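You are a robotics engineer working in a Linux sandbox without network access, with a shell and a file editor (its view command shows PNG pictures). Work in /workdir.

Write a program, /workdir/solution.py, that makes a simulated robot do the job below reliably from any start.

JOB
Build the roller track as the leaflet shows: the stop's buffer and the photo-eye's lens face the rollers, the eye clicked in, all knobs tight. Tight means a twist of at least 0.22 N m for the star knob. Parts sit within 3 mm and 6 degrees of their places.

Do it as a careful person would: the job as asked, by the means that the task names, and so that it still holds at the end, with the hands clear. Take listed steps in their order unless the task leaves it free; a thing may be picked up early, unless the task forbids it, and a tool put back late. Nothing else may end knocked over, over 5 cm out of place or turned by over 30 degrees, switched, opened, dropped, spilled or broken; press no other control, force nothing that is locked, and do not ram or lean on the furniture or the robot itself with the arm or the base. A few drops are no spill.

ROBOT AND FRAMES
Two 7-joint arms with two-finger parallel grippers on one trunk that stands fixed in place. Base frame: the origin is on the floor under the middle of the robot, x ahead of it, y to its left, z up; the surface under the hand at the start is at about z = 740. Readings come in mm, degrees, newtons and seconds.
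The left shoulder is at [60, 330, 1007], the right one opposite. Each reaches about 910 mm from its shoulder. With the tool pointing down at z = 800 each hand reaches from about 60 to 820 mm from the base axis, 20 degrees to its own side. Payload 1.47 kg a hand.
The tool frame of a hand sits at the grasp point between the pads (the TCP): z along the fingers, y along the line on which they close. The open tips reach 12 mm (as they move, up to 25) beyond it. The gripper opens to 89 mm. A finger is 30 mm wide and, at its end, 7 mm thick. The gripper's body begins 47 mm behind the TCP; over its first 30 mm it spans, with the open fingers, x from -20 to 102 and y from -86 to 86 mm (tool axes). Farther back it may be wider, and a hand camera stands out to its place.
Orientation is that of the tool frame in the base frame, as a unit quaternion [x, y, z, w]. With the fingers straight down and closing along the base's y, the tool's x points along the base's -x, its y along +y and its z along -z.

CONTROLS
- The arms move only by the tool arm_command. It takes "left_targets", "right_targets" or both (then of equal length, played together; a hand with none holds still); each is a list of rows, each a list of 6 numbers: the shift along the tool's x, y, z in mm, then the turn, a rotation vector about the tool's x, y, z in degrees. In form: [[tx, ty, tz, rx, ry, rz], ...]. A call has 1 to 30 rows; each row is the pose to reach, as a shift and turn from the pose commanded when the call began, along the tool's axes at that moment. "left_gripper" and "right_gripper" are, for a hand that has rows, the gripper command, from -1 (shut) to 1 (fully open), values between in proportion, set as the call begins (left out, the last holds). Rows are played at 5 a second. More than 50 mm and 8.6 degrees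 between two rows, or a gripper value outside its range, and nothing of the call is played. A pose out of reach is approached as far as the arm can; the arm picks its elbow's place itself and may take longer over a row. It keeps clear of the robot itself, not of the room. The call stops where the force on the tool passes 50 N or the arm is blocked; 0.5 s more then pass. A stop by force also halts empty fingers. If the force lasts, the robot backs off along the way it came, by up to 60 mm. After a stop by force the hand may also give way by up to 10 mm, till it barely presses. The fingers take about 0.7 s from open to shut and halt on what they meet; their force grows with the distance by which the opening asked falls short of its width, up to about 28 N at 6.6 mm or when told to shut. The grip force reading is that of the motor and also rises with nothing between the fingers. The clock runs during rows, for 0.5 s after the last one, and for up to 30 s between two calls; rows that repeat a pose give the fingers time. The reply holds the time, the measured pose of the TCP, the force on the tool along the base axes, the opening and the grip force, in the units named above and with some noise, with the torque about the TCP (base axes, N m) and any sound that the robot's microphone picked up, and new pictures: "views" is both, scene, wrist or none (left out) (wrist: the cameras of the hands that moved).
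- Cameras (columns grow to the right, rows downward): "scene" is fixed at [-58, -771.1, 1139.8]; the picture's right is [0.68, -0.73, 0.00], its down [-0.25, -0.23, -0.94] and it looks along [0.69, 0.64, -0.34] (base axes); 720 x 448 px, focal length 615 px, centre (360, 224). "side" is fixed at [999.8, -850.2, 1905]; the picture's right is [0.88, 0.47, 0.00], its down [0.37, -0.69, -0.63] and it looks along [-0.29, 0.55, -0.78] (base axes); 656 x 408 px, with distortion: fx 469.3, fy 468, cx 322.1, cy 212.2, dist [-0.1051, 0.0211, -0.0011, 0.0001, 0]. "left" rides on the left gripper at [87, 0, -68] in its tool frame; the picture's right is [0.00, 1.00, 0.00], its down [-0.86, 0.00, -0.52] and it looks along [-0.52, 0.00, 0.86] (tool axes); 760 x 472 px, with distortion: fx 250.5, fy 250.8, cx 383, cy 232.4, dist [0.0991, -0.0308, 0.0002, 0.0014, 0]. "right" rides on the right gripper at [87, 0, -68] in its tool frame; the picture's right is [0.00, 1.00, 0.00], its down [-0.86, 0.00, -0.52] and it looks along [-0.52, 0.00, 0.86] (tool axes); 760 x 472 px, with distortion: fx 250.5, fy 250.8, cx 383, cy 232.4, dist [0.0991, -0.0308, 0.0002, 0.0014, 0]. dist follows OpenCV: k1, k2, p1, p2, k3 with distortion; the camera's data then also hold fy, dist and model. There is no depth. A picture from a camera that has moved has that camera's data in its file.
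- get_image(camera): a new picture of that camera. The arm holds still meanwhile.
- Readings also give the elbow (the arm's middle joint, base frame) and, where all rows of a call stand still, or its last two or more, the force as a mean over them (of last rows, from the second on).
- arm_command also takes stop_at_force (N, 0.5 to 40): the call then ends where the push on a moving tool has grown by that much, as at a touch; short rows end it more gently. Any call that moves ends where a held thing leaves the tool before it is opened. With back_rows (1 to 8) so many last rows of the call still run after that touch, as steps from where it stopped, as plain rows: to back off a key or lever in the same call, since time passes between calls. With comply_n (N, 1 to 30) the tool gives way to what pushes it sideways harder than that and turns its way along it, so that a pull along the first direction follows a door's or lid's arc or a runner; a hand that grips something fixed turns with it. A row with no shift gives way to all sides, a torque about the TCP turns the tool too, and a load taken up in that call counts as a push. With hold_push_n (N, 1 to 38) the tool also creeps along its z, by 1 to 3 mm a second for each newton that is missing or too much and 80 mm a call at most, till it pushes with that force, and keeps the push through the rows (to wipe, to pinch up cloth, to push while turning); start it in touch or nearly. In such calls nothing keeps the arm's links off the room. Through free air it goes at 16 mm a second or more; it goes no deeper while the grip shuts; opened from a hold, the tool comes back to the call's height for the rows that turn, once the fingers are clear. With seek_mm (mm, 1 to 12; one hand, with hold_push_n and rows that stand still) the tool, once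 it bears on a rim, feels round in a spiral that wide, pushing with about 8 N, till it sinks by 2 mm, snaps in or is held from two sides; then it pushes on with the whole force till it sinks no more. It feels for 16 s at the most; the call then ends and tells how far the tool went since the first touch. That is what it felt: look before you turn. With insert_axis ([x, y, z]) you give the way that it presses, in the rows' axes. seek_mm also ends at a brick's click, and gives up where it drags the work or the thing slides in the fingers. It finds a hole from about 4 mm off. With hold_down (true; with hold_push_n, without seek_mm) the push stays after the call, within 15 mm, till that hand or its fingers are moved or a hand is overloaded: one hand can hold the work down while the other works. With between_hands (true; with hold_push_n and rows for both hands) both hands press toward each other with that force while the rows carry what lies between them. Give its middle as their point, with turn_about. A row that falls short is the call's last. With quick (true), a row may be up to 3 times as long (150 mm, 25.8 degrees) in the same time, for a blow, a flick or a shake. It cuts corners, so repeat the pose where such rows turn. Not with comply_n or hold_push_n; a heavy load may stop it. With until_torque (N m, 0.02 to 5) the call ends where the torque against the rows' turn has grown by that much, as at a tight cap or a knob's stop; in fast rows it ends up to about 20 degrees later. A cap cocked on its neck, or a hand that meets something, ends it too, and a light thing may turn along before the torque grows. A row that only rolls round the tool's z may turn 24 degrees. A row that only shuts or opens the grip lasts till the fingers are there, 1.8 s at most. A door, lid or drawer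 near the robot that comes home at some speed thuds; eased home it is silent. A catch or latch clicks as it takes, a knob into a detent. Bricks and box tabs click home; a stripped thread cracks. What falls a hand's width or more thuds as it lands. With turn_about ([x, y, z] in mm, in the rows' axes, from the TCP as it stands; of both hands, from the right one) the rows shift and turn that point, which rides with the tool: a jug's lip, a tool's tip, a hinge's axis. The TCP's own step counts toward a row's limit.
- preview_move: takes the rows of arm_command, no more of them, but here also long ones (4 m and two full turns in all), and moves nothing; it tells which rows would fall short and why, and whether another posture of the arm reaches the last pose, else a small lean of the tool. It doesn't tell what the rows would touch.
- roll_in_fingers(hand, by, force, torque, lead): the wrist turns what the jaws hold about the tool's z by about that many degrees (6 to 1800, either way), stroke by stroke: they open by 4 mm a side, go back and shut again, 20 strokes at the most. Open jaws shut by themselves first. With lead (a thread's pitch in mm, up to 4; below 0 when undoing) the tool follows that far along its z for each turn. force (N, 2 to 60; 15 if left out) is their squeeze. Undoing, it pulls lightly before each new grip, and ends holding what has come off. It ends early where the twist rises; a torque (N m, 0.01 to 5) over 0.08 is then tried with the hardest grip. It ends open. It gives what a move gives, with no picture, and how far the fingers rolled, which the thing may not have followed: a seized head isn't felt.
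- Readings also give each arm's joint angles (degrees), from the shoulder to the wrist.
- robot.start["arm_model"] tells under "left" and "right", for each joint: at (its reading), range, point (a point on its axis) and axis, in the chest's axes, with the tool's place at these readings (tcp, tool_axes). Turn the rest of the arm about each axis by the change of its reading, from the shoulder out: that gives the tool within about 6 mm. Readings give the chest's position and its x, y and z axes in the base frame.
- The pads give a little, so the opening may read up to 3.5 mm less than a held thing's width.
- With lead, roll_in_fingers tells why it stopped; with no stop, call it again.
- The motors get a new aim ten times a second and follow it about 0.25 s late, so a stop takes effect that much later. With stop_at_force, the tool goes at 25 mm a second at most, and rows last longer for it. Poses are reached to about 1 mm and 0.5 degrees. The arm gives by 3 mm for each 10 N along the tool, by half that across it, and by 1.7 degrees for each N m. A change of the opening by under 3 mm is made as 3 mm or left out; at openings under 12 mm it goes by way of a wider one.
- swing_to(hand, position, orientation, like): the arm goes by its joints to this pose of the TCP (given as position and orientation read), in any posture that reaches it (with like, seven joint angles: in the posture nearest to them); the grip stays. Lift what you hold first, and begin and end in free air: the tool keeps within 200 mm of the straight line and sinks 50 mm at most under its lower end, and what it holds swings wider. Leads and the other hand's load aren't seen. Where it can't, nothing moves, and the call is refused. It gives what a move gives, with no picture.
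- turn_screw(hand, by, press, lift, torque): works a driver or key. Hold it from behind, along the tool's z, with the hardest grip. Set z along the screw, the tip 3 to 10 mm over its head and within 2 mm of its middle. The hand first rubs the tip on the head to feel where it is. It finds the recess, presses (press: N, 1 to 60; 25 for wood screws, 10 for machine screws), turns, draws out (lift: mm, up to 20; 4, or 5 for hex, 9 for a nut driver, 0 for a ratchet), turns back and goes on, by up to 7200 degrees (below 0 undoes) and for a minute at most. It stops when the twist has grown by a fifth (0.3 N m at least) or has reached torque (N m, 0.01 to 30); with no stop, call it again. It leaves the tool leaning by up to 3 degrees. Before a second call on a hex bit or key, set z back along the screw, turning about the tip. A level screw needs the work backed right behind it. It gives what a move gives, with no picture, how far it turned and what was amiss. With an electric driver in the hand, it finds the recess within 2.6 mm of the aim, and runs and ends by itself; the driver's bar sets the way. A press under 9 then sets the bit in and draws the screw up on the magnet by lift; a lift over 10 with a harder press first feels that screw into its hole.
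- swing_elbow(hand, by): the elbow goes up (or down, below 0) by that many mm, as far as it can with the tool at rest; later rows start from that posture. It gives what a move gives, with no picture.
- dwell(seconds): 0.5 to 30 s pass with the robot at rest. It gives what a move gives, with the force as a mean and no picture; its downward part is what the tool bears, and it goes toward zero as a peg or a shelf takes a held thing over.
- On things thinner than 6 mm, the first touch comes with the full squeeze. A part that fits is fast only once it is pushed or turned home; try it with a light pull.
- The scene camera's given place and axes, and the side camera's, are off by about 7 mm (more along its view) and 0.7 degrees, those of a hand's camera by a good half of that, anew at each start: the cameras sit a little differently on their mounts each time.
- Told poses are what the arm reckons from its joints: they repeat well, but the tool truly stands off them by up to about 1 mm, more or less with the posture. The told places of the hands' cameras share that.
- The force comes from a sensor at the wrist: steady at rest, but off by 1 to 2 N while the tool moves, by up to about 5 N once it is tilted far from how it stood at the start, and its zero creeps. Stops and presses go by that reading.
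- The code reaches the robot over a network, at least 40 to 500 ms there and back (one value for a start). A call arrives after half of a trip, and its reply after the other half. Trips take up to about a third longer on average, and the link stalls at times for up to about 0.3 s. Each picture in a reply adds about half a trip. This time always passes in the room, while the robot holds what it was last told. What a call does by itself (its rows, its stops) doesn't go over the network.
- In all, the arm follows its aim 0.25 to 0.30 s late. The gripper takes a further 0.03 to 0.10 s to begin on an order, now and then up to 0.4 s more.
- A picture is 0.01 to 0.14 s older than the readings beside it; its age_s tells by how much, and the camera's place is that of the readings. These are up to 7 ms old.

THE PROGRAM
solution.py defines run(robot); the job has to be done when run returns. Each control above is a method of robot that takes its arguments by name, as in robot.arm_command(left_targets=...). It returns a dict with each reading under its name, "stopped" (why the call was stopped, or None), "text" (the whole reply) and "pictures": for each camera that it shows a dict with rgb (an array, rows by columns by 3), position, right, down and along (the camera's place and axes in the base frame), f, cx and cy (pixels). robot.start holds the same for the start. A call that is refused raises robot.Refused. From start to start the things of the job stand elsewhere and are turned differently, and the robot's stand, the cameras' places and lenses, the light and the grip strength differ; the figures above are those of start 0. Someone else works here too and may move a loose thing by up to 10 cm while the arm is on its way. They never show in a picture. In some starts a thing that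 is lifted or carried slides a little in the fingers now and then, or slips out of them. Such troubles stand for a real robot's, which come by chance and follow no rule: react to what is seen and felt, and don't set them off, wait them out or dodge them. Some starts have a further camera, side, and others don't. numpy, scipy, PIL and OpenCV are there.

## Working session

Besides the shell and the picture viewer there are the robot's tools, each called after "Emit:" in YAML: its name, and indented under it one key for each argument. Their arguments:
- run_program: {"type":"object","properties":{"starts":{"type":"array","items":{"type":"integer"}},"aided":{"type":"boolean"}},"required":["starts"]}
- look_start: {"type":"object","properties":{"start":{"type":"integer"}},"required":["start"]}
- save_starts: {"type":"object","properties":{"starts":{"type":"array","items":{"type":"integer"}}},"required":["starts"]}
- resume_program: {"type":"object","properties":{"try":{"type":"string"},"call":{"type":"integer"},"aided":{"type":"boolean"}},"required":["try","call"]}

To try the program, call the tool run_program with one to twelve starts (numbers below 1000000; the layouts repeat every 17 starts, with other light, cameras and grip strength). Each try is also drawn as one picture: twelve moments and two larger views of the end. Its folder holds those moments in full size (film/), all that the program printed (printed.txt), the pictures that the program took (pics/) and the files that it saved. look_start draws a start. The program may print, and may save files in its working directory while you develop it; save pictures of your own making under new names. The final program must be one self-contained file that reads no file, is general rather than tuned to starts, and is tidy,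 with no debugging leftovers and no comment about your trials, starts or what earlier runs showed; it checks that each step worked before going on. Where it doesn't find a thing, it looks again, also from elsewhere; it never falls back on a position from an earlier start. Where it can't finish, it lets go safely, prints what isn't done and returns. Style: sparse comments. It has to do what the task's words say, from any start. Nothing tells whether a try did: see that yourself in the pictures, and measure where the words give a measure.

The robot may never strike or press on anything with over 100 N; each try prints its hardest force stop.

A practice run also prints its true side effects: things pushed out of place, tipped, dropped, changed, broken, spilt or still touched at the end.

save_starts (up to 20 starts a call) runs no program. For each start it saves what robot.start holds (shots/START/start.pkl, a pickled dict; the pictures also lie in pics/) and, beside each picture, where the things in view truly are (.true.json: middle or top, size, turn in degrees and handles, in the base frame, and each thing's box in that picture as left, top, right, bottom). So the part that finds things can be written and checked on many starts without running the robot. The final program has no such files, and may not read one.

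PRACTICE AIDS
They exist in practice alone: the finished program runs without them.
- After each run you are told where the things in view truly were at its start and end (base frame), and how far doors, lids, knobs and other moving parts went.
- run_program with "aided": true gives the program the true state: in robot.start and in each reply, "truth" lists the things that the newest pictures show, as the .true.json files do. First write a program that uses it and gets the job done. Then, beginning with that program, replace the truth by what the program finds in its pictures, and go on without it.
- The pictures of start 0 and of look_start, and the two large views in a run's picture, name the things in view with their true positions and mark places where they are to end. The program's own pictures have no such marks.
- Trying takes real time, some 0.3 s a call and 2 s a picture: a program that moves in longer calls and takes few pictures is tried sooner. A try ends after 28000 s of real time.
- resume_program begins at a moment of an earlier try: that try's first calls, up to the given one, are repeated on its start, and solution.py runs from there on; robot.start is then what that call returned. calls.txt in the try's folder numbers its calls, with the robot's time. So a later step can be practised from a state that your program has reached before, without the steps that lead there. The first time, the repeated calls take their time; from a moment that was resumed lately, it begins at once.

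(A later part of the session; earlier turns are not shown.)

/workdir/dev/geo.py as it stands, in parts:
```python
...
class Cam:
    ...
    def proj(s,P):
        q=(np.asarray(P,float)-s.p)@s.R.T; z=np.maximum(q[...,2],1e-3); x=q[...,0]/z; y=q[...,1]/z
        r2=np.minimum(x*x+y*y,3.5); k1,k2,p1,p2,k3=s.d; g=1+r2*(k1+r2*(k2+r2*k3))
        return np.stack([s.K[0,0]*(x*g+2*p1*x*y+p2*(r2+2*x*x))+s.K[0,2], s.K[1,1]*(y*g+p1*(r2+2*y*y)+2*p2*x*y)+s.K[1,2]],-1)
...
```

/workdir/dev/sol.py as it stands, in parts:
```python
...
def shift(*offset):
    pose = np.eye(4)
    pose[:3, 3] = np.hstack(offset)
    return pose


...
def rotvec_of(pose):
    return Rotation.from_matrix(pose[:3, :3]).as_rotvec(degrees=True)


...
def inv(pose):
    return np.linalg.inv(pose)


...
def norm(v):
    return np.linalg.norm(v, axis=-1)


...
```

Emit:
run_program:
  starts: [34,36,37,44,47,48,50,49]
  aided: true

```text
start 34: the program ran to its end; ended at 66 s after 36 calls; force stops 0; side effects: none; picture: runs/006_start34/film.png
truly, at the start (base frame, mm): track frame middle [562.0, 77.0, 802.0], turned -91.0 degrees; steel roller middle [599.0, 388.0, 770.0], turned 8.0 degrees; rubber roller middle [799.0, 453.0, 759.0], turned -150.0 degrees; steel roller middle [480.0, 372.0, 770.0], turned 8.0 degrees; steel roller middle [658.0, 396.0, 770.0], turned 8.0 degrees; steel roller middle [539.0, 380.0, 770.0], turned 8.0 degrees; end stop middle [340.0, -146.0, 773.0], turned 178.0 degrees; guide rail middle [570.0, -495.0, 749.0], turned -3.0 degrees; spacer middle [508.0, -150.0, 756.0], turned -97.0 degrees; spacer middle [396.0, -112.0, 756.0], turned -71.0 degrees; guide rail middle [617.0, -232.0, 749.0], turned 180.0 degrees; spacer middle [589.0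, -436.0, 756.0], turned 98.0 degrees; spacer middle [655.0, -326.0, 756.0], turned 77.0 degrees; photo-eye middle [689.0, -164.0, 750.0], turned -47.0 degrees; star knob middle [561.0, -134.0, 755.0], turned 72.0 degrees; star knob middle [597.0, -304.0, 755.0], turned 97.0 degrees
truly, at the end (base frame, mm): track frame middle [562.0, 77.0, 802.0], turned -91.0 degrees; steel roller middle [599.0, 388.0, 770.0], turned 8.0 degrees; rubber roller middle [799.0, 453.0, 759.0], turned -150.0 degrees; steel roller middle [480.0, 372.0, 770.0], turned 8.0 degrees; steel roller middle [658.0, 396.0, 770.0], turned 8.0 degrees; steel roller middle [539.0, 380.0, 770.0], turned 8.0 degrees; end stop middle [340.0, -146.0, 773.0], turned 178.0 degrees; guide rail middle [570.0, -495.0, 749.0], turned -3.0 degrees; spacer middle [508.0, -150.0, 756.0], turned -97.0 degrees; spacer middle [396.0, -112.0, 756.0], turned -71.0 degrees; guide rail middle [617.0, -232.0, 749.0], turned 180.0 degrees; spacer middle [589.0, -436.0, 756.0], turned 98.0 degrees; spacer middle [655.0, -326.0, 756.0], turned 77.0 degrees; photo-eye middle [689.0, -164.0, 750.0], turned -47.0 degrees; star knob middle [561.0, -134.0, 755.0], turned 72.0 degrees; star knob middle [597.0, -304.0, 755.0], turned 97.0 degrees

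start 36: the program ran to its end; ended at 63 s after 36 calls; force stops 0; side effects: none; picture: runs/006_start36/film.png
truly, at the start (base frame, mm): track frame middle [509.0, -55.0, 802.0], turned -87.0 degrees; steel roller middle [591.0, 313.0, 770.0], turned -4.0 degrees; rubber roller middle [807.0, 249.0, 762.0], turned -93.0 degrees; steel roller middle [397.0, 323.0, 759.0], turned 179.0 degrees; steel roller middle [651.0, 309.0, 770.0], turned -4.0 degrees; steel roller middle [531.0, 316.0, 770.0], turned -4.0 degrees; end stop middle [341.0, 22.0, 773.0], turned 178.0 degrees; guide rail middle [506.0, -288.0, 749.0], turned 1.0 degrees; spacer middle [742.0, -524.0, 756.0], turned 49.0 degrees; spacer middle [338.0, -219.0, 756.0], turned 75.0 degrees; guide rail middle [502.0, -356.0, 749.0], turned 4.0 degrees; spacer middle [719.0, -371.0, 756.0], turned 160.0 degrees; spacer middle [642.0, -486.0, 756.0], turned -7.0 degrees; photo-eye middle [665.0, -570.0, 750.0], turned 83.0 degrees; star knob middle [428.0, -467.0, 755.0], turned 14.0 degrees; star knob middle [791.0, -361.0, 755.0], turned 166.0 degrees
truly, at the end (base frame, mm): track frame middle [509.0, -55.0, 802.0], turned -87.0 degrees; steel roller middle [591.0, 313.0, 770.0], turned -4.0 degrees; rubber roller middle [807.0, 249.0, 762.0], turned -93.0 degrees; steel roller middle [397.0, 323.0, 759.0], turned 179.0 degrees; steel roller middle [651.0, 309.0, 770.0], turned -4.0 degrees; steel roller middle [531.0, 316.0, 770.0], turned -4.0 degrees; end stop middle [341.0, 22.0, 773.0], turned 178.0 degrees; guide rail middle [506.0, -288.0, 749.0], turned 1.0 degrees; spacer middle [742.0, -524.0, 756.0], turned 49.0 degrees; spacer middle [338.0, -219.0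, 756.0], turned 75.0 degrees; guide rail middle [502.0, -356.0, 749.0], turned 4.0 degrees; spacer middle [719.0, -371.0, 756.0], turned 160.0 degrees; spacer middle [642.0, -486.0, 756.0], turned -7.0 degrees; photo-eye middle [665.0, -570.0, 750.0], turned 83.0 degrees; star knob middle [428.0, -467.0, 755.0], turned 14.0 degrees; star knob middle [791.0, -361.0, 755.0], turned 166.0 degrees

start 37: the program ran to its end; ended at 62 s after 36 calls; force stops 0; side effects: none; picture: runs/006_start37/film.png
truly, at the start (base frame, mm): track frame middle [694.0, 10.0, 802.0], turned -91.0 degrees; steel roller middle [625.0, 325.0, 770.0], turned 0.0 degrees; rubber roller middle [814.0, 358.0, 759.0], turned 172.0 degrees; steel roller middle [505.0, 325.0, 770.0], turned 0.0 degrees; steel roller middle [685.0, 325.0, 770.0], turned 0.0 degrees; steel roller middle [565.0, 325.0, 770.0], turned 0.0 degrees; end stop middle [536.0, 77.0, 773.0], turned 0.0 degrees; guide rail middle [624.0, -239.0, 749.0], turned 1.0 degrees; spacer middle [518.0, -73.0, 756.0], turned 108.0 degrees; spacer middle [817.0, -229.0, 756.0], turned 24.0 degrees; guide rail middle [696.0, -316.0, 749.0], turned 2.0 degrees; spacer middle [634.0, -477.0, 756.0], turned -115.0 degrees; spacer middle [519.0, -461.0, 756.0], turned 41.0 degrees; photo-eye middle [501.0, -339.0, 750.0], turned 66.0 degrees; star knob middle [440.0, -119.0, 755.0], turned 43.0 degrees; star knob middle [811.0, -425.0, 755.0], turned -21.0 degrees
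truly, at the end (base frame, mm): track frame middle [694.0, 10.0, 802.0], turned -91.0 degrees; steel roller middle [625.0, 325.0, 770.0], turned 0.0 degrees; rubber roller middle [814.0, 358.0, 759.0], turned 172.0 degrees; steel roller middle [505.0, 325.0, 770.0], turned 0.0 degrees; steel roller middle [685.0, 325.0, 770.0], turned 0.0 degrees; steel roller middle [565.0, 325.0, 770.0], turned 0.0 degrees; end stop middle [536.0, 77.0, 773.0], turned 0.0 degrees; guide rail middle [624.0, -239.0, 749.0], turned 1.0 degrees; spacer middle [518.0, -73.0, 756.0], turned 108.0 degrees; spacer middle [817.0, -229.0, 756.0], turned 24.0 degrees; guide rail middle [696.0, -316.0, 749.0], turned 2.0 degrees; spacer middle [634.0, -477.0, 756.0], turned -115.0 degrees; spacer middle [519.0, -461.0, 756.0], turned 41.0 degrees; photo-eye middle [501.0, -339.0, 750.0], turned 66.0 degrees; star knob middle [440.0, -119.0, 755.0], turned 43.0 degrees; star knob middle [811.0, -425.0, 755.0], turned -21.0 degrees

start 44: the program ran to its end; ended at 70 s after 36 calls; force stops 0; side effects: none; picture: runs/006_start44/film.png
truly, at the start (base frame, mm): track frame middle [546.0, -73.0, 802.0], turned -95.0 degrees; steel roller middle [417.0, 227.0, 759.0], turned -3.0 degrees; rubber roller middle [727.0, 280.0, 770.0], turned -8.0 degrees; steel roller middle [489.0, 314.0, 770.0], turned -8.0 degrees; steel roller middle [667.0, 288.0, 770.0], turned -8.0 degrees; steel roller middle [549.0, 306.0, 770.0], turned -8.0 degrees; end stop middle [379.0, -50.0, 773.0], turned 0.0 degrees; guide rail middle [499.0, -284.0, 749.0], turned 1.0 degrees; spacer middle [339.0, -129.0, 756.0], turned 111.0 degrees; spacer middle [471.0, -571.0, 756.0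], turned 128.0 degrees; guide rail middle [513.0, -347.0, 749.0], turned 3.0 degrees; spacer middle [774.0, -388.0, 756.0], turned 91.0 degrees; spacer middle [401.0, -590.0, 756.0], turned -135.0 degrees; photo-eye middle [492.0, -465.0, 750.0], turned -66.0 degrees; star knob middle [627.0, -560.0, 755.0], turned -110.0 degrees; star knob middle [605.0, -450.0, 755.0], turned 108.0 degrees
truly, at the end (base frame, mm): track frame middle [546.0, -73.0, 802.0], turned -95.0 degrees; steel roller middle [417.0, 227.0, 759.0], turned -3.0 degrees; rubber roller middle [727.0, 280.0, 770.0], turned -8.0 degrees; steel roller middle [489.0, 314.0, 770.0], turned -8.0 degrees; steel roller middle [667.0, 288.0, 770.0], turned -8.0 degrees; steel roller middle [549.0, 306.0, 770.0], turned -8.0 degrees; end stop middle [379.0, -50.0, 773.0], turned 0.0 degrees; guide rail middle [499.0, -284.0, 749.0], turned 1.0 degrees; spacer middle [339.0, -129.0, 756.0], turned 111.0 degrees; spacer middle [471.0, -571.0, 756.0], turned 128.0 degrees; guide rail middle [513.0, -347.0, 749.0], turned 3.0 degrees; spacer middle [774.0, -388.0, 756.0], turned 91.0 degrees; spacer middle [401.0, -590.0, 756.0], turned -135.0 degrees; photo-eye middle [492.0, -465.0, 750.0], turned -66.0 degrees; star knob middle [627.0, -560.0, 755.0], turned -110.0 degrees; star knob middle [605.0, -450.0, 755.0], turned 108.0 degrees

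start 47: the program ran to its end; ended at 59 s after 36 calls; force stops 0; side effects: none; picture: runs/006_start47/film.png
truly, at the start (base frame, mm): track frame middle [640.0, 131.0, 802.0], turned -91.0 degrees; steel roller middle [561.0, 455.0, 770.0], turned -4.0 degrees; rubber roller middle [761.0, 381.0, 762.0], turned 76.0 degrees; steel roller middle [441.0, 463.0, 770.0], turned -4.0 degrees; steel roller middle [621.0, 451.0, 770.0], turned -4.0 degrees; steel roller middle [809.0, 488.0, 759.0], turned 150.0 degrees; end stop middle [427.0, 142.0, 773.0], turned 3.0 degrees; guide rail middle [631.0, -86.0, 749.0], turned 3.0 degrees; spacer middle [678.0, -249.0, 756.0], turned -76.0 degrees; spacer middle [608.0, -385.0, 756.0], turned -96.0 degrees; guide rail middle [570.0, -174.0, 749.0], turned -15.0 degrees; spacer middle [405.0, -228.0, 756.0], turned 124.0 degrees; spacer middle [780.0, -190.0, 756.0], turned -61.0 degrees; photo-eye middle [686.0, -440.0, 750.0], turned 46.0 degrees; star knob middle [430.0, -49.0, 755.0], turned 74.0 degrees; star knob middle [735.0, -261.0, 755.0], turned 166.0 degrees
truly, at the end (base frame, mm): track frame middle [640.0, 131.0, 802.0], turned -91.0 degrees; steel roller middle [561.0, 455.0, 770.0], turned -4.0 degrees; rubber roller middle [761.0, 381.0, 762.0], turned 76.0 degrees; steel roller middle [441.0, 463.0, 770.0], turned -4.0 degrees; steel roller middle [621.0, 451.0, 770.0], turned -4.0 degrees; steel roller middle [809.0, 488.0, 759.0], turned 150.0 degrees; end stop middle [427.0, 142.0, 773.0], turned 3.0 degrees; guide rail middle [631.0, -86.0, 749.0], turned 3.0 degrees; spacer middle [678.0, -249.0, 756.0], turned -76.0 degrees; spacer middle [608.0, -385.0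, 756.0], turned -96.0 degrees; guide rail middle [570.0, -174.0, 749.0], turned -15.0 degrees; spacer middle [405.0, -228.0, 756.0], turned 124.0 degrees; spacer middle [780.0, -190.0, 756.0], turned -61.0 degrees; photo-eye middle [686.0, -440.0, 750.0], turned 46.0 degrees; star knob middle [430.0, -49.0, 755.0], turned 74.0 degrees; star knob middle [735.0, -261.0, 755.0], turned 166.0 degrees

start 48: the program ran to its end; ended at 62 s after 36 calls; force stops 0; side effects: none; picture: runs/006_start48/film.png
truly, at the start (base frame, mm): track frame middle [664.0, 112.0, 802.0], turned -85.0 degrees; steel roller middle [650.0, 471.0, 770.0], turned 22.0 degrees; rubber roller middle [761.0, 516.0, 770.0], turned 22.0 degrees; steel roller middle [538.0, 425.0, 770.0], turned 22.0 degrees; steel roller middle [705.0, 493.0, 770.0], turned 22.0 degrees; steel roller middle [594.0, 448.0, 770.0], turned 22.0 degrees; end stop middle [469.0, 96.0, 773.0], turned 2.0 degrees; guide rail middle [689.0, -123.0, 749.0], turned 5.0 degrees; spacer middle [473.0, -77.0, 756.0], turned 69.0 degrees; spacer middle [469.0, -380.0, 756.0], turned -30.0 degrees; guide rail middle [660.0, -198.0, 749.0], turned -2.0 degrees; spacer middle [607.0, -245.0, 756.0], turned -174.0 degrees; spacer middle [899.0, -346.0, 756.0], turned 18.0 degrees; photo-eye middle [905.0, -188.0, 750.0], turned 147.0 degrees; star knob middle [457.0, -239.0, 755.0], turned -172.0 degrees; star knob middle [602.0, -378.0, 755.0], turned -15.0 degrees
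truly, at the end (base frame, mm): track frame middle [664.0, 112.0, 802.0], turned -85.0 degrees; steel roller middle [650.0, 471.0, 770.0], turned 22.0 degrees; rubber roller middle [761.0, 516.0, 770.0], turned 22.0 degrees; steel roller middle [538.0, 425.0, 770.0], turned 22.0 degrees; steel roller middle [705.0, 493.0, 770.0], turned 22.0 degrees; steel roller middle [594.0, 448.0, 770.0], turned 22.0 degrees; end stop middle [469.0, 96.0, 773.0], turned 2.0 degrees; guide rail middle [689.0, -123.0, 749.0], turned 5.0 degrees; spacer middle [473.0, -77.0, 756.0], turned 69.0 degrees; spacer middle [469.0, -380.0, 756.0], turned -30.0 degrees; guide rail middle [660.0, -198.0, 749.0], turned -2.0 degrees; spacer middle [607.0, -245.0, 756.0], turned -174.0 degrees; spacer middle [899.0, -346.0, 756.0], turned 18.0 degrees; photo-eye middle [905.0, -188.0, 750.0], turned 147.0 degrees; star knob middle [457.0, -239.0, 755.0], turned -172.0 degrees; star knob middle [602.0, -378.0, 755.0], turned -15.0 degrees

start 50: the program ran to its end; ended at 60 s after 36 calls; force stops 0; side effects: none; picture: runs/006_start50/film.png
truly, at the start (base frame, mm): track frame middle [517.0, 21.0, 802.0], turned -92.0 degrees; steel roller middle [667.0, 369.0, 759.0], turned 8.0 degrees; rubber roller middle [570.0, 350.0, 770.0], turned -6.0 degrees; steel roller middle [285.0, 433.0, 759.0], turned -4.0 degrees; steel roller middle [510.0, 355.0, 770.0], turned -6.0 degrees; steel roller middle [390.0, 367.0, 770.0], turned -6.0 degrees; end stop middle [327.0, 81.0, 773.0], turned -170.0 degrees; guide rail middle [470.0, -227.0, 749.0], turned 10.0 degrees; spacer middle [342.0, -94.0, 756.0], turned 59.0 degrees; spacer middle [395.0, -355.0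, 756.0], turned -169.0 degrees; guide rail middle [719.0, -345.0, 749.0], turned 177.0 degrees; spacer middle [333.0, -335.0, 756.0], turned -65.0 degrees; spacer middle [354.0, -453.0, 756.0], turned 72.0 degrees; photo-eye middle [689.0, -470.0, 750.0], turned 143.0 degrees; star knob middle [573.0, -551.0, 755.0], turned 73.0 degrees; star knob middle [431.0, -467.0, 755.0], turned 32.0 degrees
truly, at the end (base frame, mm): track frame middle [517.0, 21.0, 802.0], turned -92.0 degrees; steel roller middle [667.0, 369.0, 759.0], turned 8.0 degrees; rubber roller middle [570.0, 350.0, 770.0], turned -6.0 degrees; steel roller middle [285.0, 433.0, 759.0], turned -4.0 degrees; steel roller middle [510.0, 355.0, 770.0], turned -6.0 degrees; steel roller middle [390.0, 367.0, 770.0], turned -6.0 degrees; end stop middle [327.0, 81.0, 773.0], turned -170.0 degrees; guide rail middle [470.0, -227.0, 749.0], turned 10.0 degrees; spacer middle [342.0, -94.0, 756.0], turned 59.0 degrees; spacer middle [395.0, -355.0, 756.0], turned -169.0 degrees; guide rail middle [719.0, -345.0, 749.0], turned 177.0 degrees; spacer middle [333.0, -335.0, 756.0], turned -65.0 degrees; spacer middle [354.0, -453.0, 756.0], turned 72.0 degrees; photo-eye middle [689.0, -470.0, 750.0], turned 143.0 degrees; star knob middle [573.0, -551.0, 755.0], turned 73.0 degrees; star knob middle [431.0, -467.0, 755.0], turned 32.0 degrees

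start 49: the program ran to its end; ended at 62 s after 36 calls; force stops 0; side effects: none; picture: runs/006_start49/film.png
truly, at the start (base frame, mm): track frame middle [615.0, 120.0, 802.0], turned -82.0 degrees; steel roller middle [651.0, 436.0, 770.0], turned 0.0 degrees; rubber roller middle [860.0, 420.0, 762.0], turned -74.0 degrees; steel roller middle [531.0, 435.0, 770.0], turned 0.0 degrees; steel roller middle [711.0, 436.0, 770.0], turned 0.0 degrees; steel roller middle [591.0, 435.0, 770.0], turned 0.0 degrees; end stop middle [412.0, 150.0, 773.0], turned 6.0 degrees; guide rail middle [592.0, -150.0, 749.0], turned -1.0 degrees; spacer middle [772.0, -173.0, 756.0], turned 170.0 degrees; spacer middle [594.0, -92.0, 756.0], turned -97.0 degrees; guide rail middle [564.0, -196.0, 749.0], turned 1.0 degrees; spacer middle [769.0, -281.0, 756.0], turned 115.0 degrees; spacer middle [514.0, -309.0, 756.0], turned 168.0 degrees; photo-eye middle [738.0, -334.0, 750.0], turned -102.0 degrees; star knob middle [638.0, -413.0, 755.0], turned -116.0 degrees; star knob middle [598.0, -288.0, 755.0], turned 52.0 degrees
truly, at the end (base frame, mm): track frame middle [615.0, 120.0, 802.0], turned -82.0 degrees; steel roller middle [651.0, 436.0, 770.0], turned 0.0 degrees; rubber roller middle [860.0, 420.0, 762.0], turned -74.0 degrees; steel roller middle [531.0, 435.0, 770.0], turned 0.0 degrees; steel roller middle [711.0, 436.0, 770.0], turned 0.0 degrees; steel roller middle [591.0, 435.0, 770.0], turned 0.0 degrees; end stop middle [412.0, 150.0, 773.0], turned 6.0 degrees; guide rail middle [592.0, -150.0, 749.0], turned -1.0 degrees; spacer middle [772.0, -173.0, 756.0], turned 170.0 degrees; spacer middle [594.0, -92.0, 756.0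], turned -97.0 degrees; guide rail middle [564.0, -196.0, 749.0], turned 1.0 degrees; spacer middle [769.0, -281.0, 756.0], turned 115.0 degrees; spacer middle [514.0, -309.0, 756.0], turned 168.0 degrees; photo-eye middle [738.0, -334.0, 750.0], turned -102.0 degrees; star knob middle [638.0, -413.0, 755.0], turned -116.0 degrees; star knob middle [598.0, -288.0, 755.0], turned 52.0 degrees
```

```bash
cd /workdir; grep -v "^left\|^right\|^time\|^chest" runs/006_start48/log.txt | cut -c1-200; cat > dev/rec.py <<'E'
import pickle,cv2,glob,os,numpy as np
def load(run,rgb=True):
    out=[]; f=open(f'{run}/rec.pkl','rb')
    while True:
        try: n,name,kw,r=pickle.load(f)
        except Exception: break
        if isinstance(r,dict) and rgb:
            for k,v in r['pictures'].items():
                p=f'{run}/pics/{n:03d}_{k}.png'
                if os.path.exists(p): v['rgb']=np.ascontiguousarray(cv2.imread(p)[...,::-1])
        out.append((n,name,kw,r))
    return out
def mont(ims,path,cols=2,scale=1):
    ims=list(ims)
    while len(ims)%cols: ims.append(np.zeros_like(ims[0]))
    o=np.vstack([np.hstack(ims[j:j+cols]) for j in range(0,len(ims),cols)])
    cv2.imwrite(path,cv2.resize(o,None,fx=scale,fy=scale,interpolation=cv2.INTER_AREA if scale<1 else cv2.INTER_CUBIC))
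E
cat > dev/pics.py <<'E'
import sys,glob,cv2
from rec import mont
run=sys.argv[1]; ims=[]
for a in sys.argv[2].split(','):
    p=sorted(glob.glob(f'{run}/pics/{int(a):03d}_*.png'))[0]; im=cv2.imread(p); cv2.putText(im,a,(5,25),0,.8,(0,0,255),2); ims.append(im)
mont(ims,'/workdir/v/a.png',cols=min(2,len(ims)),scale=float(sys.argv[3]) if len(sys.argv)>3 else 1)
E
ls runs/006_start48/pics | grep png | tr '\n' ' '; python3 dev/pics.py runs/006_start48 4,6,8,16,20,22,26,32
```

```text
[1 4] home left [ 370.  400. 1000.] err [-0.5  0.3 -0.3] q [ 13.1 -44.5   1.8 152.7  -3.   57.2  15.7] ik [ 17. -44.   0. 153.   0.  57.  13.] 369.02 
[1 4] time: 3.6
[2 7] home right [ 370. -400. 1000.] err [-0.2 -0.1 -0.2] q [-12.8 -44.5  -1.8 152.7   2.6  57.2 -15.4] ik [-17. -44.   0. 153.   0.  57. -13.] 369.09 
[2 7] time: 6.8
[3 8] go left [430. 400. 960.] err [ 0.1  0.4 -0.2] q [  9.7 -34.5   3.1 158.   -7.   32.2  17.8] ik [ 15. -34.   0. 158.   0.  32.  13.] 397.23 
[5 10] go left [630. 400. 950.] err [ 0.7 -0.2 -0.2] q [  6.    5.5   1.4 124.5  -9.3  22.3  14.9] ik [  9.   5.   0. 125.   0.  22.   8.] 237.23 
[7 13] go left [470. 130. 960.] err [-0.3  0.3  0.1] q [ -9.7 -17.5 -17.1 144.9  -4.6  27.1  -3.4] ik [-28. -17.   0. 145.   0.  27.  -7.] 330.65 
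[9 17] go left [601. 172. 940.] err [ 0.  -0.6 -0.4] q [ -6.3  17.5  -7.4 100.3  -8.6  60.2  80.8] ik [-12.  17.   0. 100.   0.  60.  75.] 141.46 
[12 24] go left [601. 232. 940.] err [ 0.1 -0.1 -0.4] q [ -29.3   19.    17.6   98.2    4.6   65.8 -104.4] ik [ -15.   18.    0.   98.    0.   66. -101.] 133.81 
[14 29] go left [641. 152. 920.] err [ 0.1 -0.2  0.2] q [-12.8  14.8  -3.9 115.7  -5.7  25.   13.1] ik [-15.  15.   0. 116.   0.  25.   9.] 201.16 
[16 30] go left [701. 212. 900.] err [-0.5  0.7 -0.5] q [ -2.3  23.3  -8.1 109.7 -15.   18.9  29.1] ik [ -8.  23.   0. 110.   0.  18.  18.] 177.35 
[18 34] go left [ 370.  400. 1000.] err [-0.3  0.4 -1.1] q [ 11.6 -44.3   3.1 152.7  -1.8  57.1  15. ] ik [ 17. -44.   0. 153.   0.  57.  13.] 369.02 
[20 35] go right [ 430. -400.  960.] err [-0.3 -0.1  0.1] q [ -9.5 -34.5  -3.2 157.9   6.5  32.4 -17.3] ik [-15. -34.   0. 158.   0.  32. -12.] 397.31 
[22 38] go right [ 630. -400.  950.] err [ 0.   0.  -0.8] q [ -5.4   5.5  -2.1 124.5  10.2  22.5 -16. ] ik [ -9.   5.   0. 125.   0.  22.  -8.] 237.28 
[24 41] go right [ 470. -130.  960.] err [-0.3 -0.1 -0.2] q [ 10.2 -17.4  16.6 144.9   4.3  26.9   4. ] ik [ 28. -17.   0. 145.   0.  27.   7.] 330.49 
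[26 44] go right [601.  52. 940.] err [-0.1  0.4 -0.5] q [ 17.3  37.8  22.8  73.   -6.1  65.9 -52.6] ik [ 32.  36.   0.  73.   0.  66. -56.] 61.25 
[29 51] go right [601.  -8. 940.] err [ 0.2  0.2 -0.8] q [ 42.5  40.  -14.2  65.3   0.5  80.9 121. ] ik [ 34.  39.   0.  65.   0.  81. 121.] 43.56 
[31 56] go right [641.  72. 920.] err [-0.3  0.3  0.4] q [ 30.1  32.8   6.8  88.6 -13.9  34.8  19.6] ik [36. 33.  0. 89.  0. 34. 11.] 103.89 
[33 58] go right [701.  12. 900.] err [ 0.5 -0.7 -0.5] q [ 22.3  36.2   7.1  89.6 -12.5  24.9  12. ] ik [29. 36.  0. 90.  0. 24.  4.] 107.12 
[35 62] go right [ 370. -400. 1000.] err [-0.4  0.5 -0.4] q [ -5.  -45.1  -8.3 152.8  -3.6  57.1 -10.2] ik [-17. -44.   0. 153.   0.  57. -13.] 369.09 
[36 62] end cpu 0.70
000_left.png 000_right.png 000_scene.png 000_side.png 005_left.png 007_left.png 010_left.png 012_left.png 016_left.png 019_left.png 021_left.png 024_left.png 026_right.png 028_right.png 031_right.png 033_right.png 037_right.png 040_right.png 042_right.png 045_right.png Traceback (most recent call last):
  File "/workdir/dev/pics.py", line 5, in <module>
    p=sorted(glob.glob(f'{run}/pics/{int(a):03d}_*.png'))[0]; im=cv2.imread(p); cv2.putText(im,a,(5,25),0,.8,(0,0,255),2); ims.append(im)
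      ~~~~~~~~~~~~~~~~~~~~~~~~~~~~~~~~~~~~~~~~~~~~~~~~~~~^^^
IndexError: list index out of range
```

View /workdir/v/a.png

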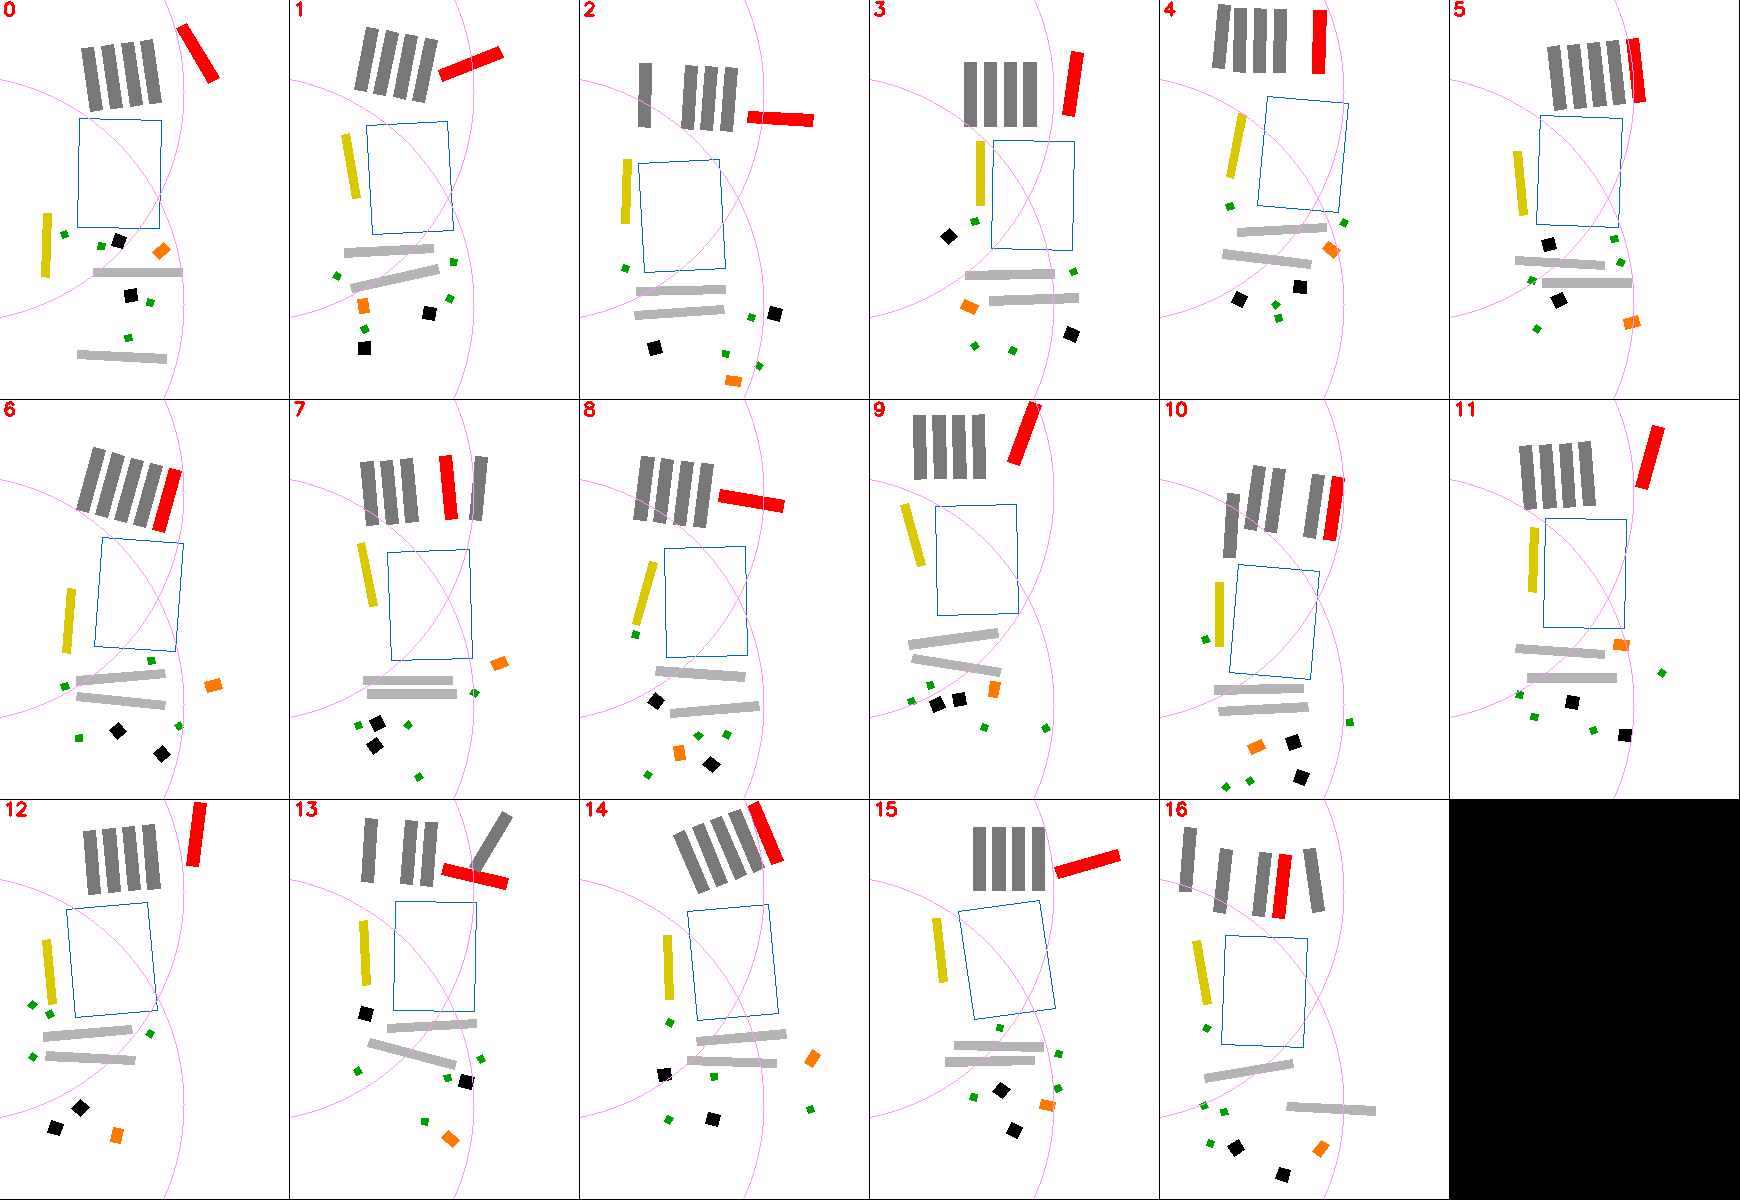

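```bash
cd /workdir; cat > dev/rec.py <<'E'
import pickle,cv2,glob,os,numpy as np
def load(run,rgb=True):
    out=[]; f=open(f'{run}/rec.pkl','rb'); files={}
    for p in sorted(glob.glob(f'{run}/pics/*.png'),key=lambda p:int(os.path.basename(p).split('_')[0])): files.setdefault(p.split('_')[-1][:-4],[]).append(p)
    while True:
        try: n,name,kw,r=pickle.load(f)
        except Exception: break
        if isinstance(r,dict):
            for k,v in r['pictures'].items():
                v['file']=files[k].pop(0) if files.get(k) else None
                if rgb and v['file']: v['rgb']=np.ascontiguousarray(cv2.imread(v['file'])[...,::-1])
        out.append((n,name,kw,r))
    return out
def mont(ims,path='/workdir/v/a.png',cols=2,scale=1):
    ims=list(ims)
    while len(ims)%cols: ims.append(np.zeros_like(ims[0]))
    o=np.vstack([np.hstack(ims[j:j+cols]) for j in range(0,len(ims),cols)])
    cv2.imwrite(path,cv2.resize(o,None,fx=scale,fy=scale,interpolation=cv2.INTER_AREA if scale<1 else cv2.INTER_CUBIC))
E
cat > dev/pics.py <<'E'
import sys,glob,cv2,os
from rec import mont,load
os.system('rm -f /workdir/v/a.png')
R=load(sys.argv[1],False); ims=[]
for a in sys.argv[2].split(','):
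    n,_,_,r=[x for x in R if x[0]>=int(a) and isinstance(x[3],dict) and x[3]['pictures']][0]
    im=cv2.imread(list(r['pictures'].values())[0]['file']); cv2.putText(im,str(n),(5,25),0,.8,(0,0,255),2); ims.append(im)
mont(ims,cols=min(2,len(ims)),scale=float(sys.argv[3]) if len(sys.argv)>3 else 1)
E
python3 dev/pics.py runs/006_start48 4,6,8,16,20,22,26,33
```

```text
(no output)
```

View /workdir/v/a.png

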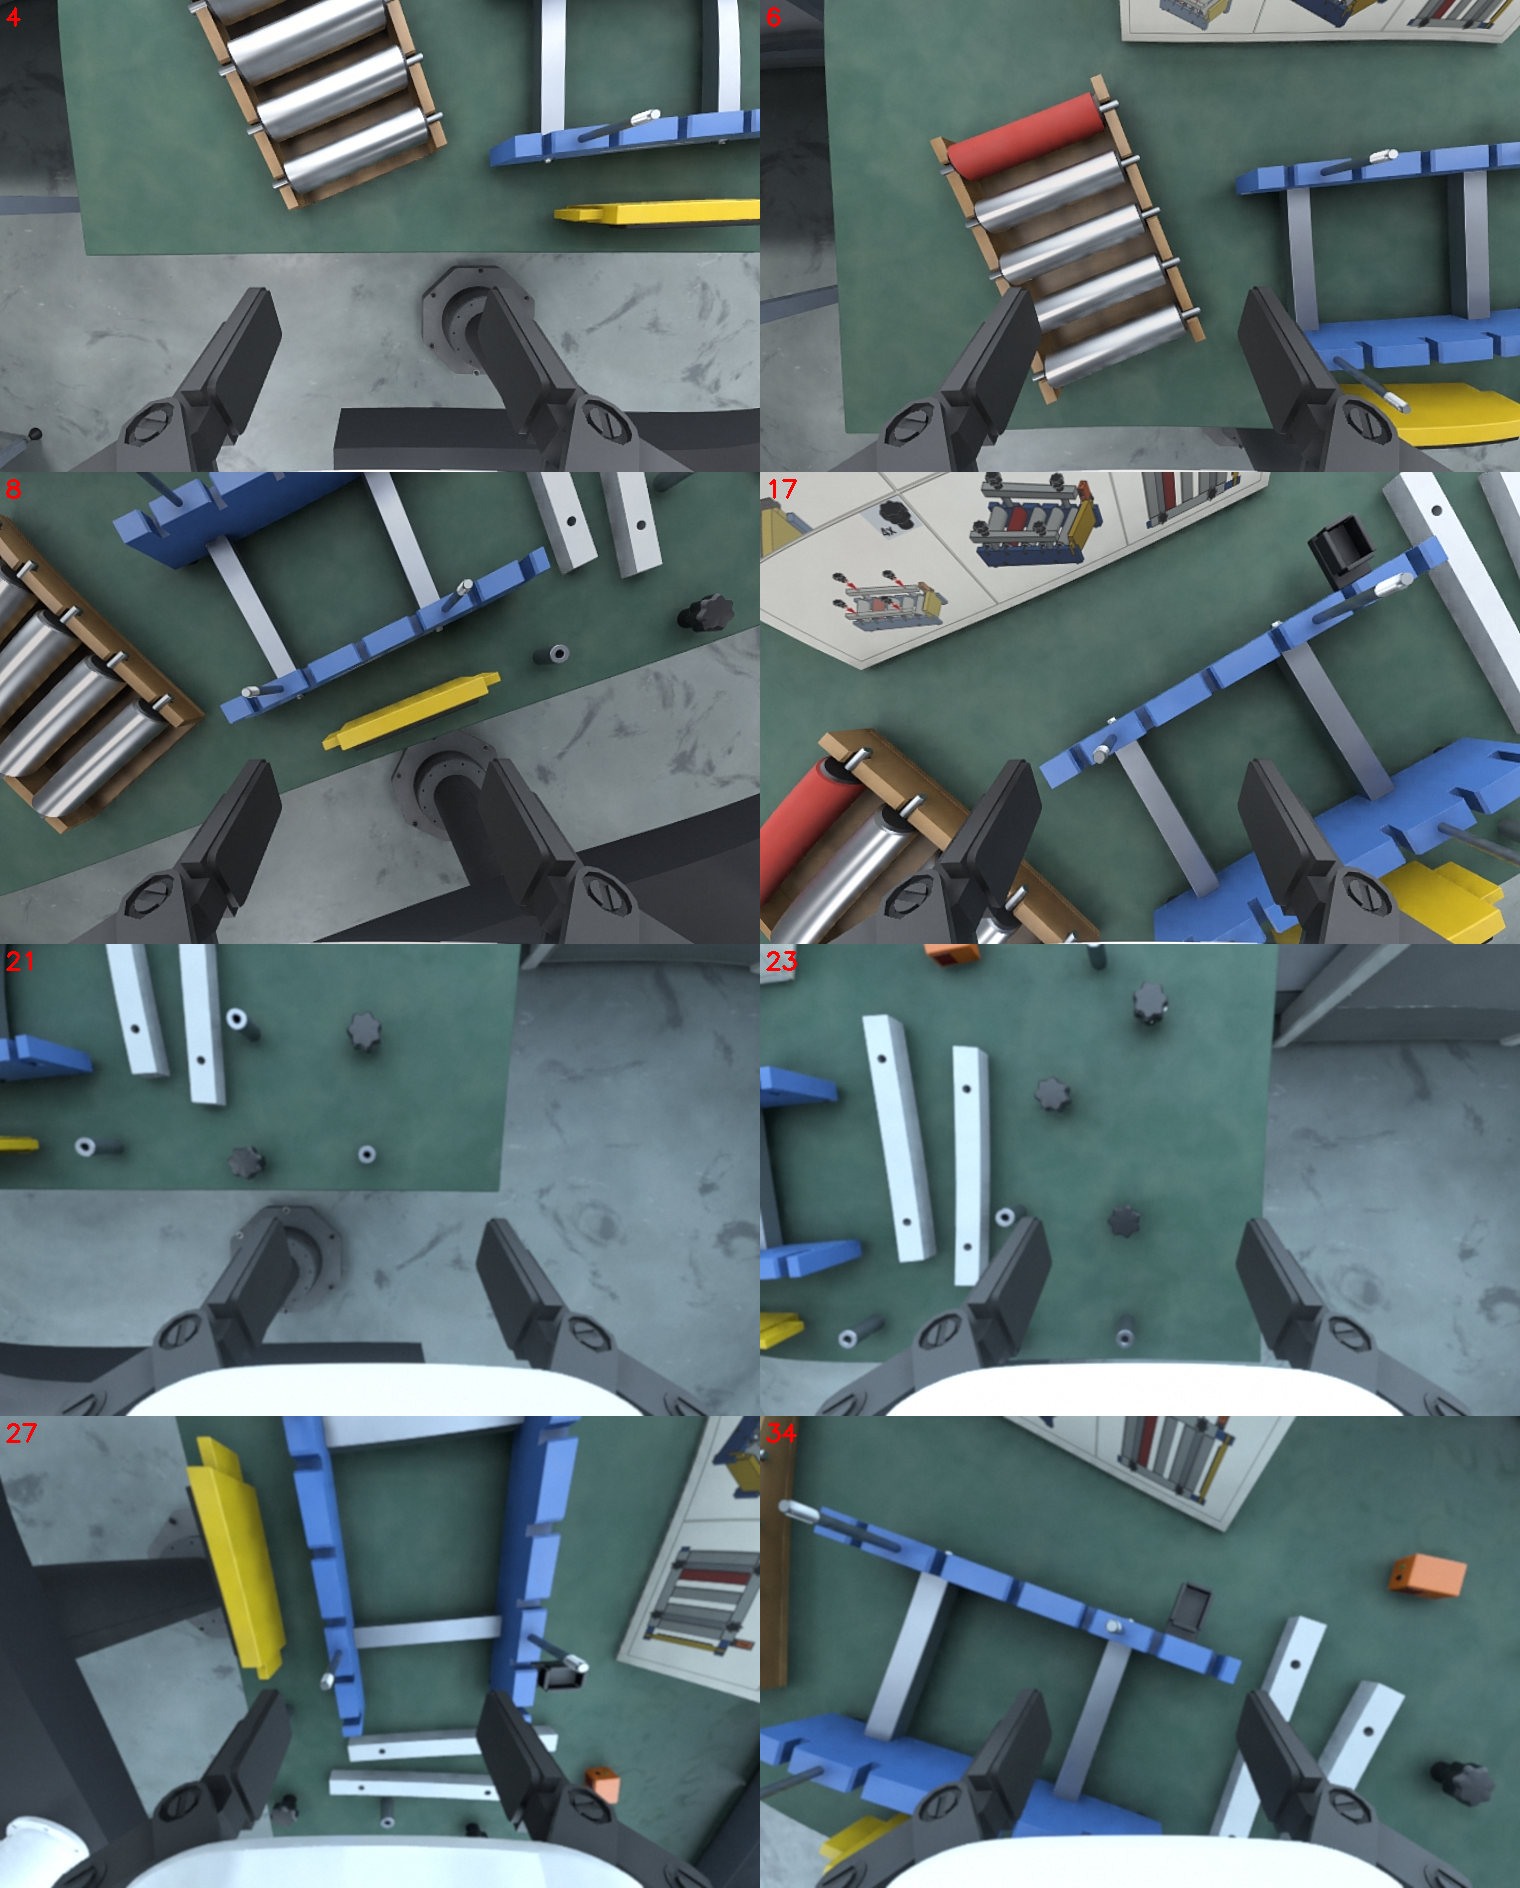

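```bash
cd /workdir; cat > dev/t.py <<'E'
from rec import *
import sys
from geo import Cam
import json
tiles=[]
def crop(pic,P,size):
    c=Cam(pic); u,v=c.proj(np.array(P,float)); d=np.linalg.norm(np.array(P)-c.p); s=size/d*250
    if not(s<u<760-s and s<v<400): return None
    M=np.array([[2*s/250,0,u-s],[0,2*s/250,v-s]])
    return d,cv2.warpAffine(pic['rgb'][...,::-1],M,(250,250),flags=cv2.INTER_CUBIC|cv2.WARP_INVERSE_MAP)
L={k:[] for k in('sock','star knob','photo-eye','steel roller')}
for run in sorted(glob.glob('/workdir/runs/006*')):
    R=load(run); T=R[0][3]['truth']
    for n,name,kw,r in R[1:]:
        for cam,p in r['pictures'].items():
            sh=cv2.Laplacian(p['rgb'],cv2.CV_32F).std()
            for t in T:
                c=np.array(t['centre']); a=np.radians(t['yaw']); u=np.array([np.cos(a),np.sin(a),0]); v=np.array([-u[1],u[0],0])
                if t['name']=='track frame': k,P='sock',c+u*118+v*104+[0,0,-10]
                elif t['name']=='steel roller': k,P=t['name'],c+v*85*np.sign(v@(p['position']-c))
                elif t['name'] in L: k,P=t['name'],c
                else: continue
                x=crop(p,P,38)
                if x: L[k].append((x[0]/sh**.5,x[1]))
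mont([x[1] for k in L for x in sorted(L[k],key=lambda x:x[0])[:6]],cols=6)
E
cd dev; python3 t.py
```

```text
(no output)
```

View /workdir/v/a.png

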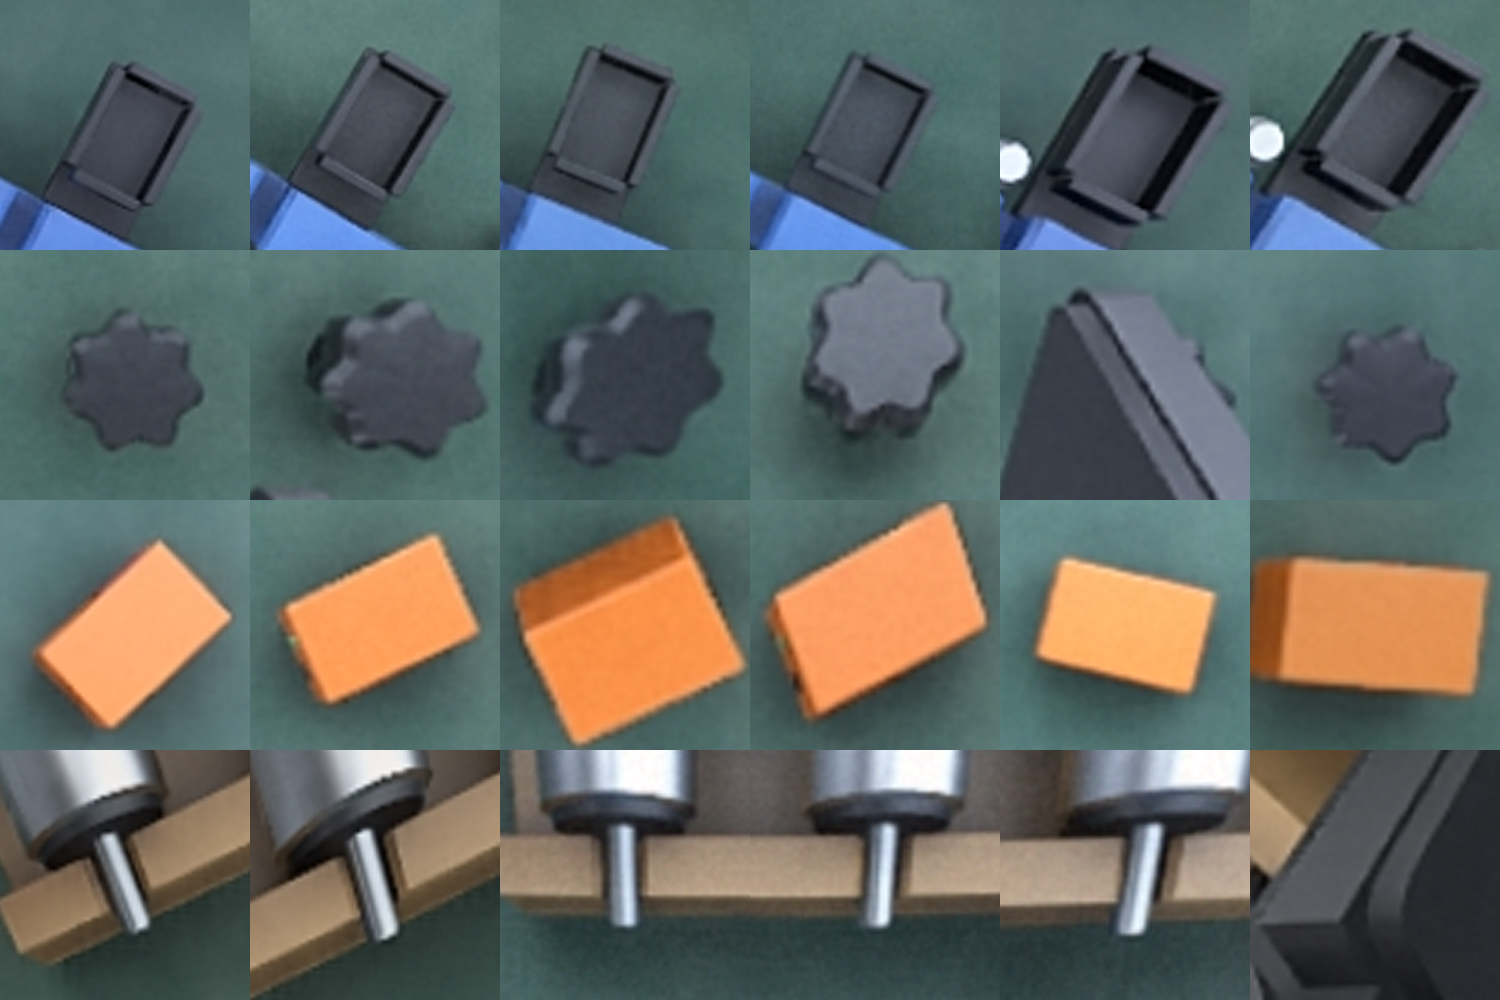

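```bash
cd /workdir/dev; cat > t.py <<'E'
from rec import *
from sol import *
for run in sorted(glob.glob('/workdir/runs/006*'))[:2]:
    R=load(run,False); last=None
    for n,name,kw,r in R:
        if 'left_position' in r: last=r
        for cam,p in r['pictures'].items():
            if cam not in('left','right'): continue
            T=shift(last[cam+'_position']); T[:3,:3]=Rotation.from_quat(last[cam+'_orientation']).as_matrix()
            C=shift(p['position']); C[:3,:3]=np.c_[p['right'],p['down'],p['along']]
            M=inv(T)@C
            print(n,cam,M[:3,3],rotvec_of(M),T[:3,3],end=' | ' if n%2 else '\n')
E
python3 t.py | cut -c1-220 | head -24
```

```text
0 right [ 86.3   -0.03 -67.2 ] [-24.35 -24.34  87.54] [ 426.7 -179.3 1037.9]
0 left [ 87.56  -0.24 -68.27] [-24.36 -24.22  87.46] [ 440.2  143.7 1032.4]
4 left [ 86.07  -0.31 -68.81] [-24.51 -24.46  87.37] [430.1 399.6 959.5]
6 left [ 85.82  -0.13 -69.2 ] [-24.39 -24.34  87.48] [629.9 399.7 949.5]
8 left [ 86.09   0.03 -68.54] [-24.48 -24.46  87.43] [469.9 130.2 960.1]
10 left [ 86.65   1.1  -68.21] [-24.37 -24.35  87.45] [499.  137.3 940.2]
13 left [ 86.47  -0.89 -67.95] [-24.34 -24.48  87.52] [498.8 197.3 939.7] | 15 left [ 85.31   0.15 -68.91] [-24.35 -24.41  87.41] [539.1 116.9 919.3] | 17 left [ 86.04   0.5  -68.6 ] [-24.51 -24.44  87.43] [599.  177.4 9
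32 right [ 86.88   0.2  -67.1 ] [-24.41 -24.41  87.57] [538.3  36.7 919.7]
34 right [ 86.51  -0.18 -67.02] [-24.46 -24.52  87.41] [599.1 -23.6 899.4]
36 right [ 86.87   0.14 -67.  ] [-24.56 -24.46  87.44] [ 370.1 -399.9  999.4]
0 right [ 86.9    0.03 -67.6 ] [-24.47 -24.46  87.53] [ 412.5 -489.8 1089.6]
0 left [ 85.74  -0.73 -68.13] [-24.46 -24.54  87.59] [ 390.    35.1 1047.2]
4 left [ 87.52   0.76 -67.91] [-24.4  -24.23  87.59] [429.6 400.2 959.8]
6 left [ 87.32   0.46 -68.18] [-24.36 -24.28  87.58] [630.  399.4 950. ]
8 left [ 87.92   0.23 -67.55] [-24.5  -24.39  87.62] [469.7 130.3 959.3]
10 left [ 87.31  -0.89 -68.11] [-24.35 -24.43  87.51] [445.7   4.8 940. ]
13 left [ 86.1    0.89 -68.12] [-24.46 -24.42  87.64] [445.8  64.3 940. ] | 15 left [ 87.74   0.17 -67.57] [-24.44 -24.36  87.52] [485.7 -15.3 919.7] | 17 left [ 87.81   0.16 -67.59] [-24.38 -24.35  87.56] [546.1  45.1 8
32 right [ 86.39  -0.65 -67.56] [-24.43 -24.29  87.58] [486.  -95.3 919.5]
34 right [ 85.94  -0.43 -67.33] [-24.46 -24.38  87.56] [ 546.5 -155.   900.4]
36 right [ 86.49  -0.15 -67.52] [-24.4  -24.24  87.56] [ 369.5 -399.4  999.9]
```

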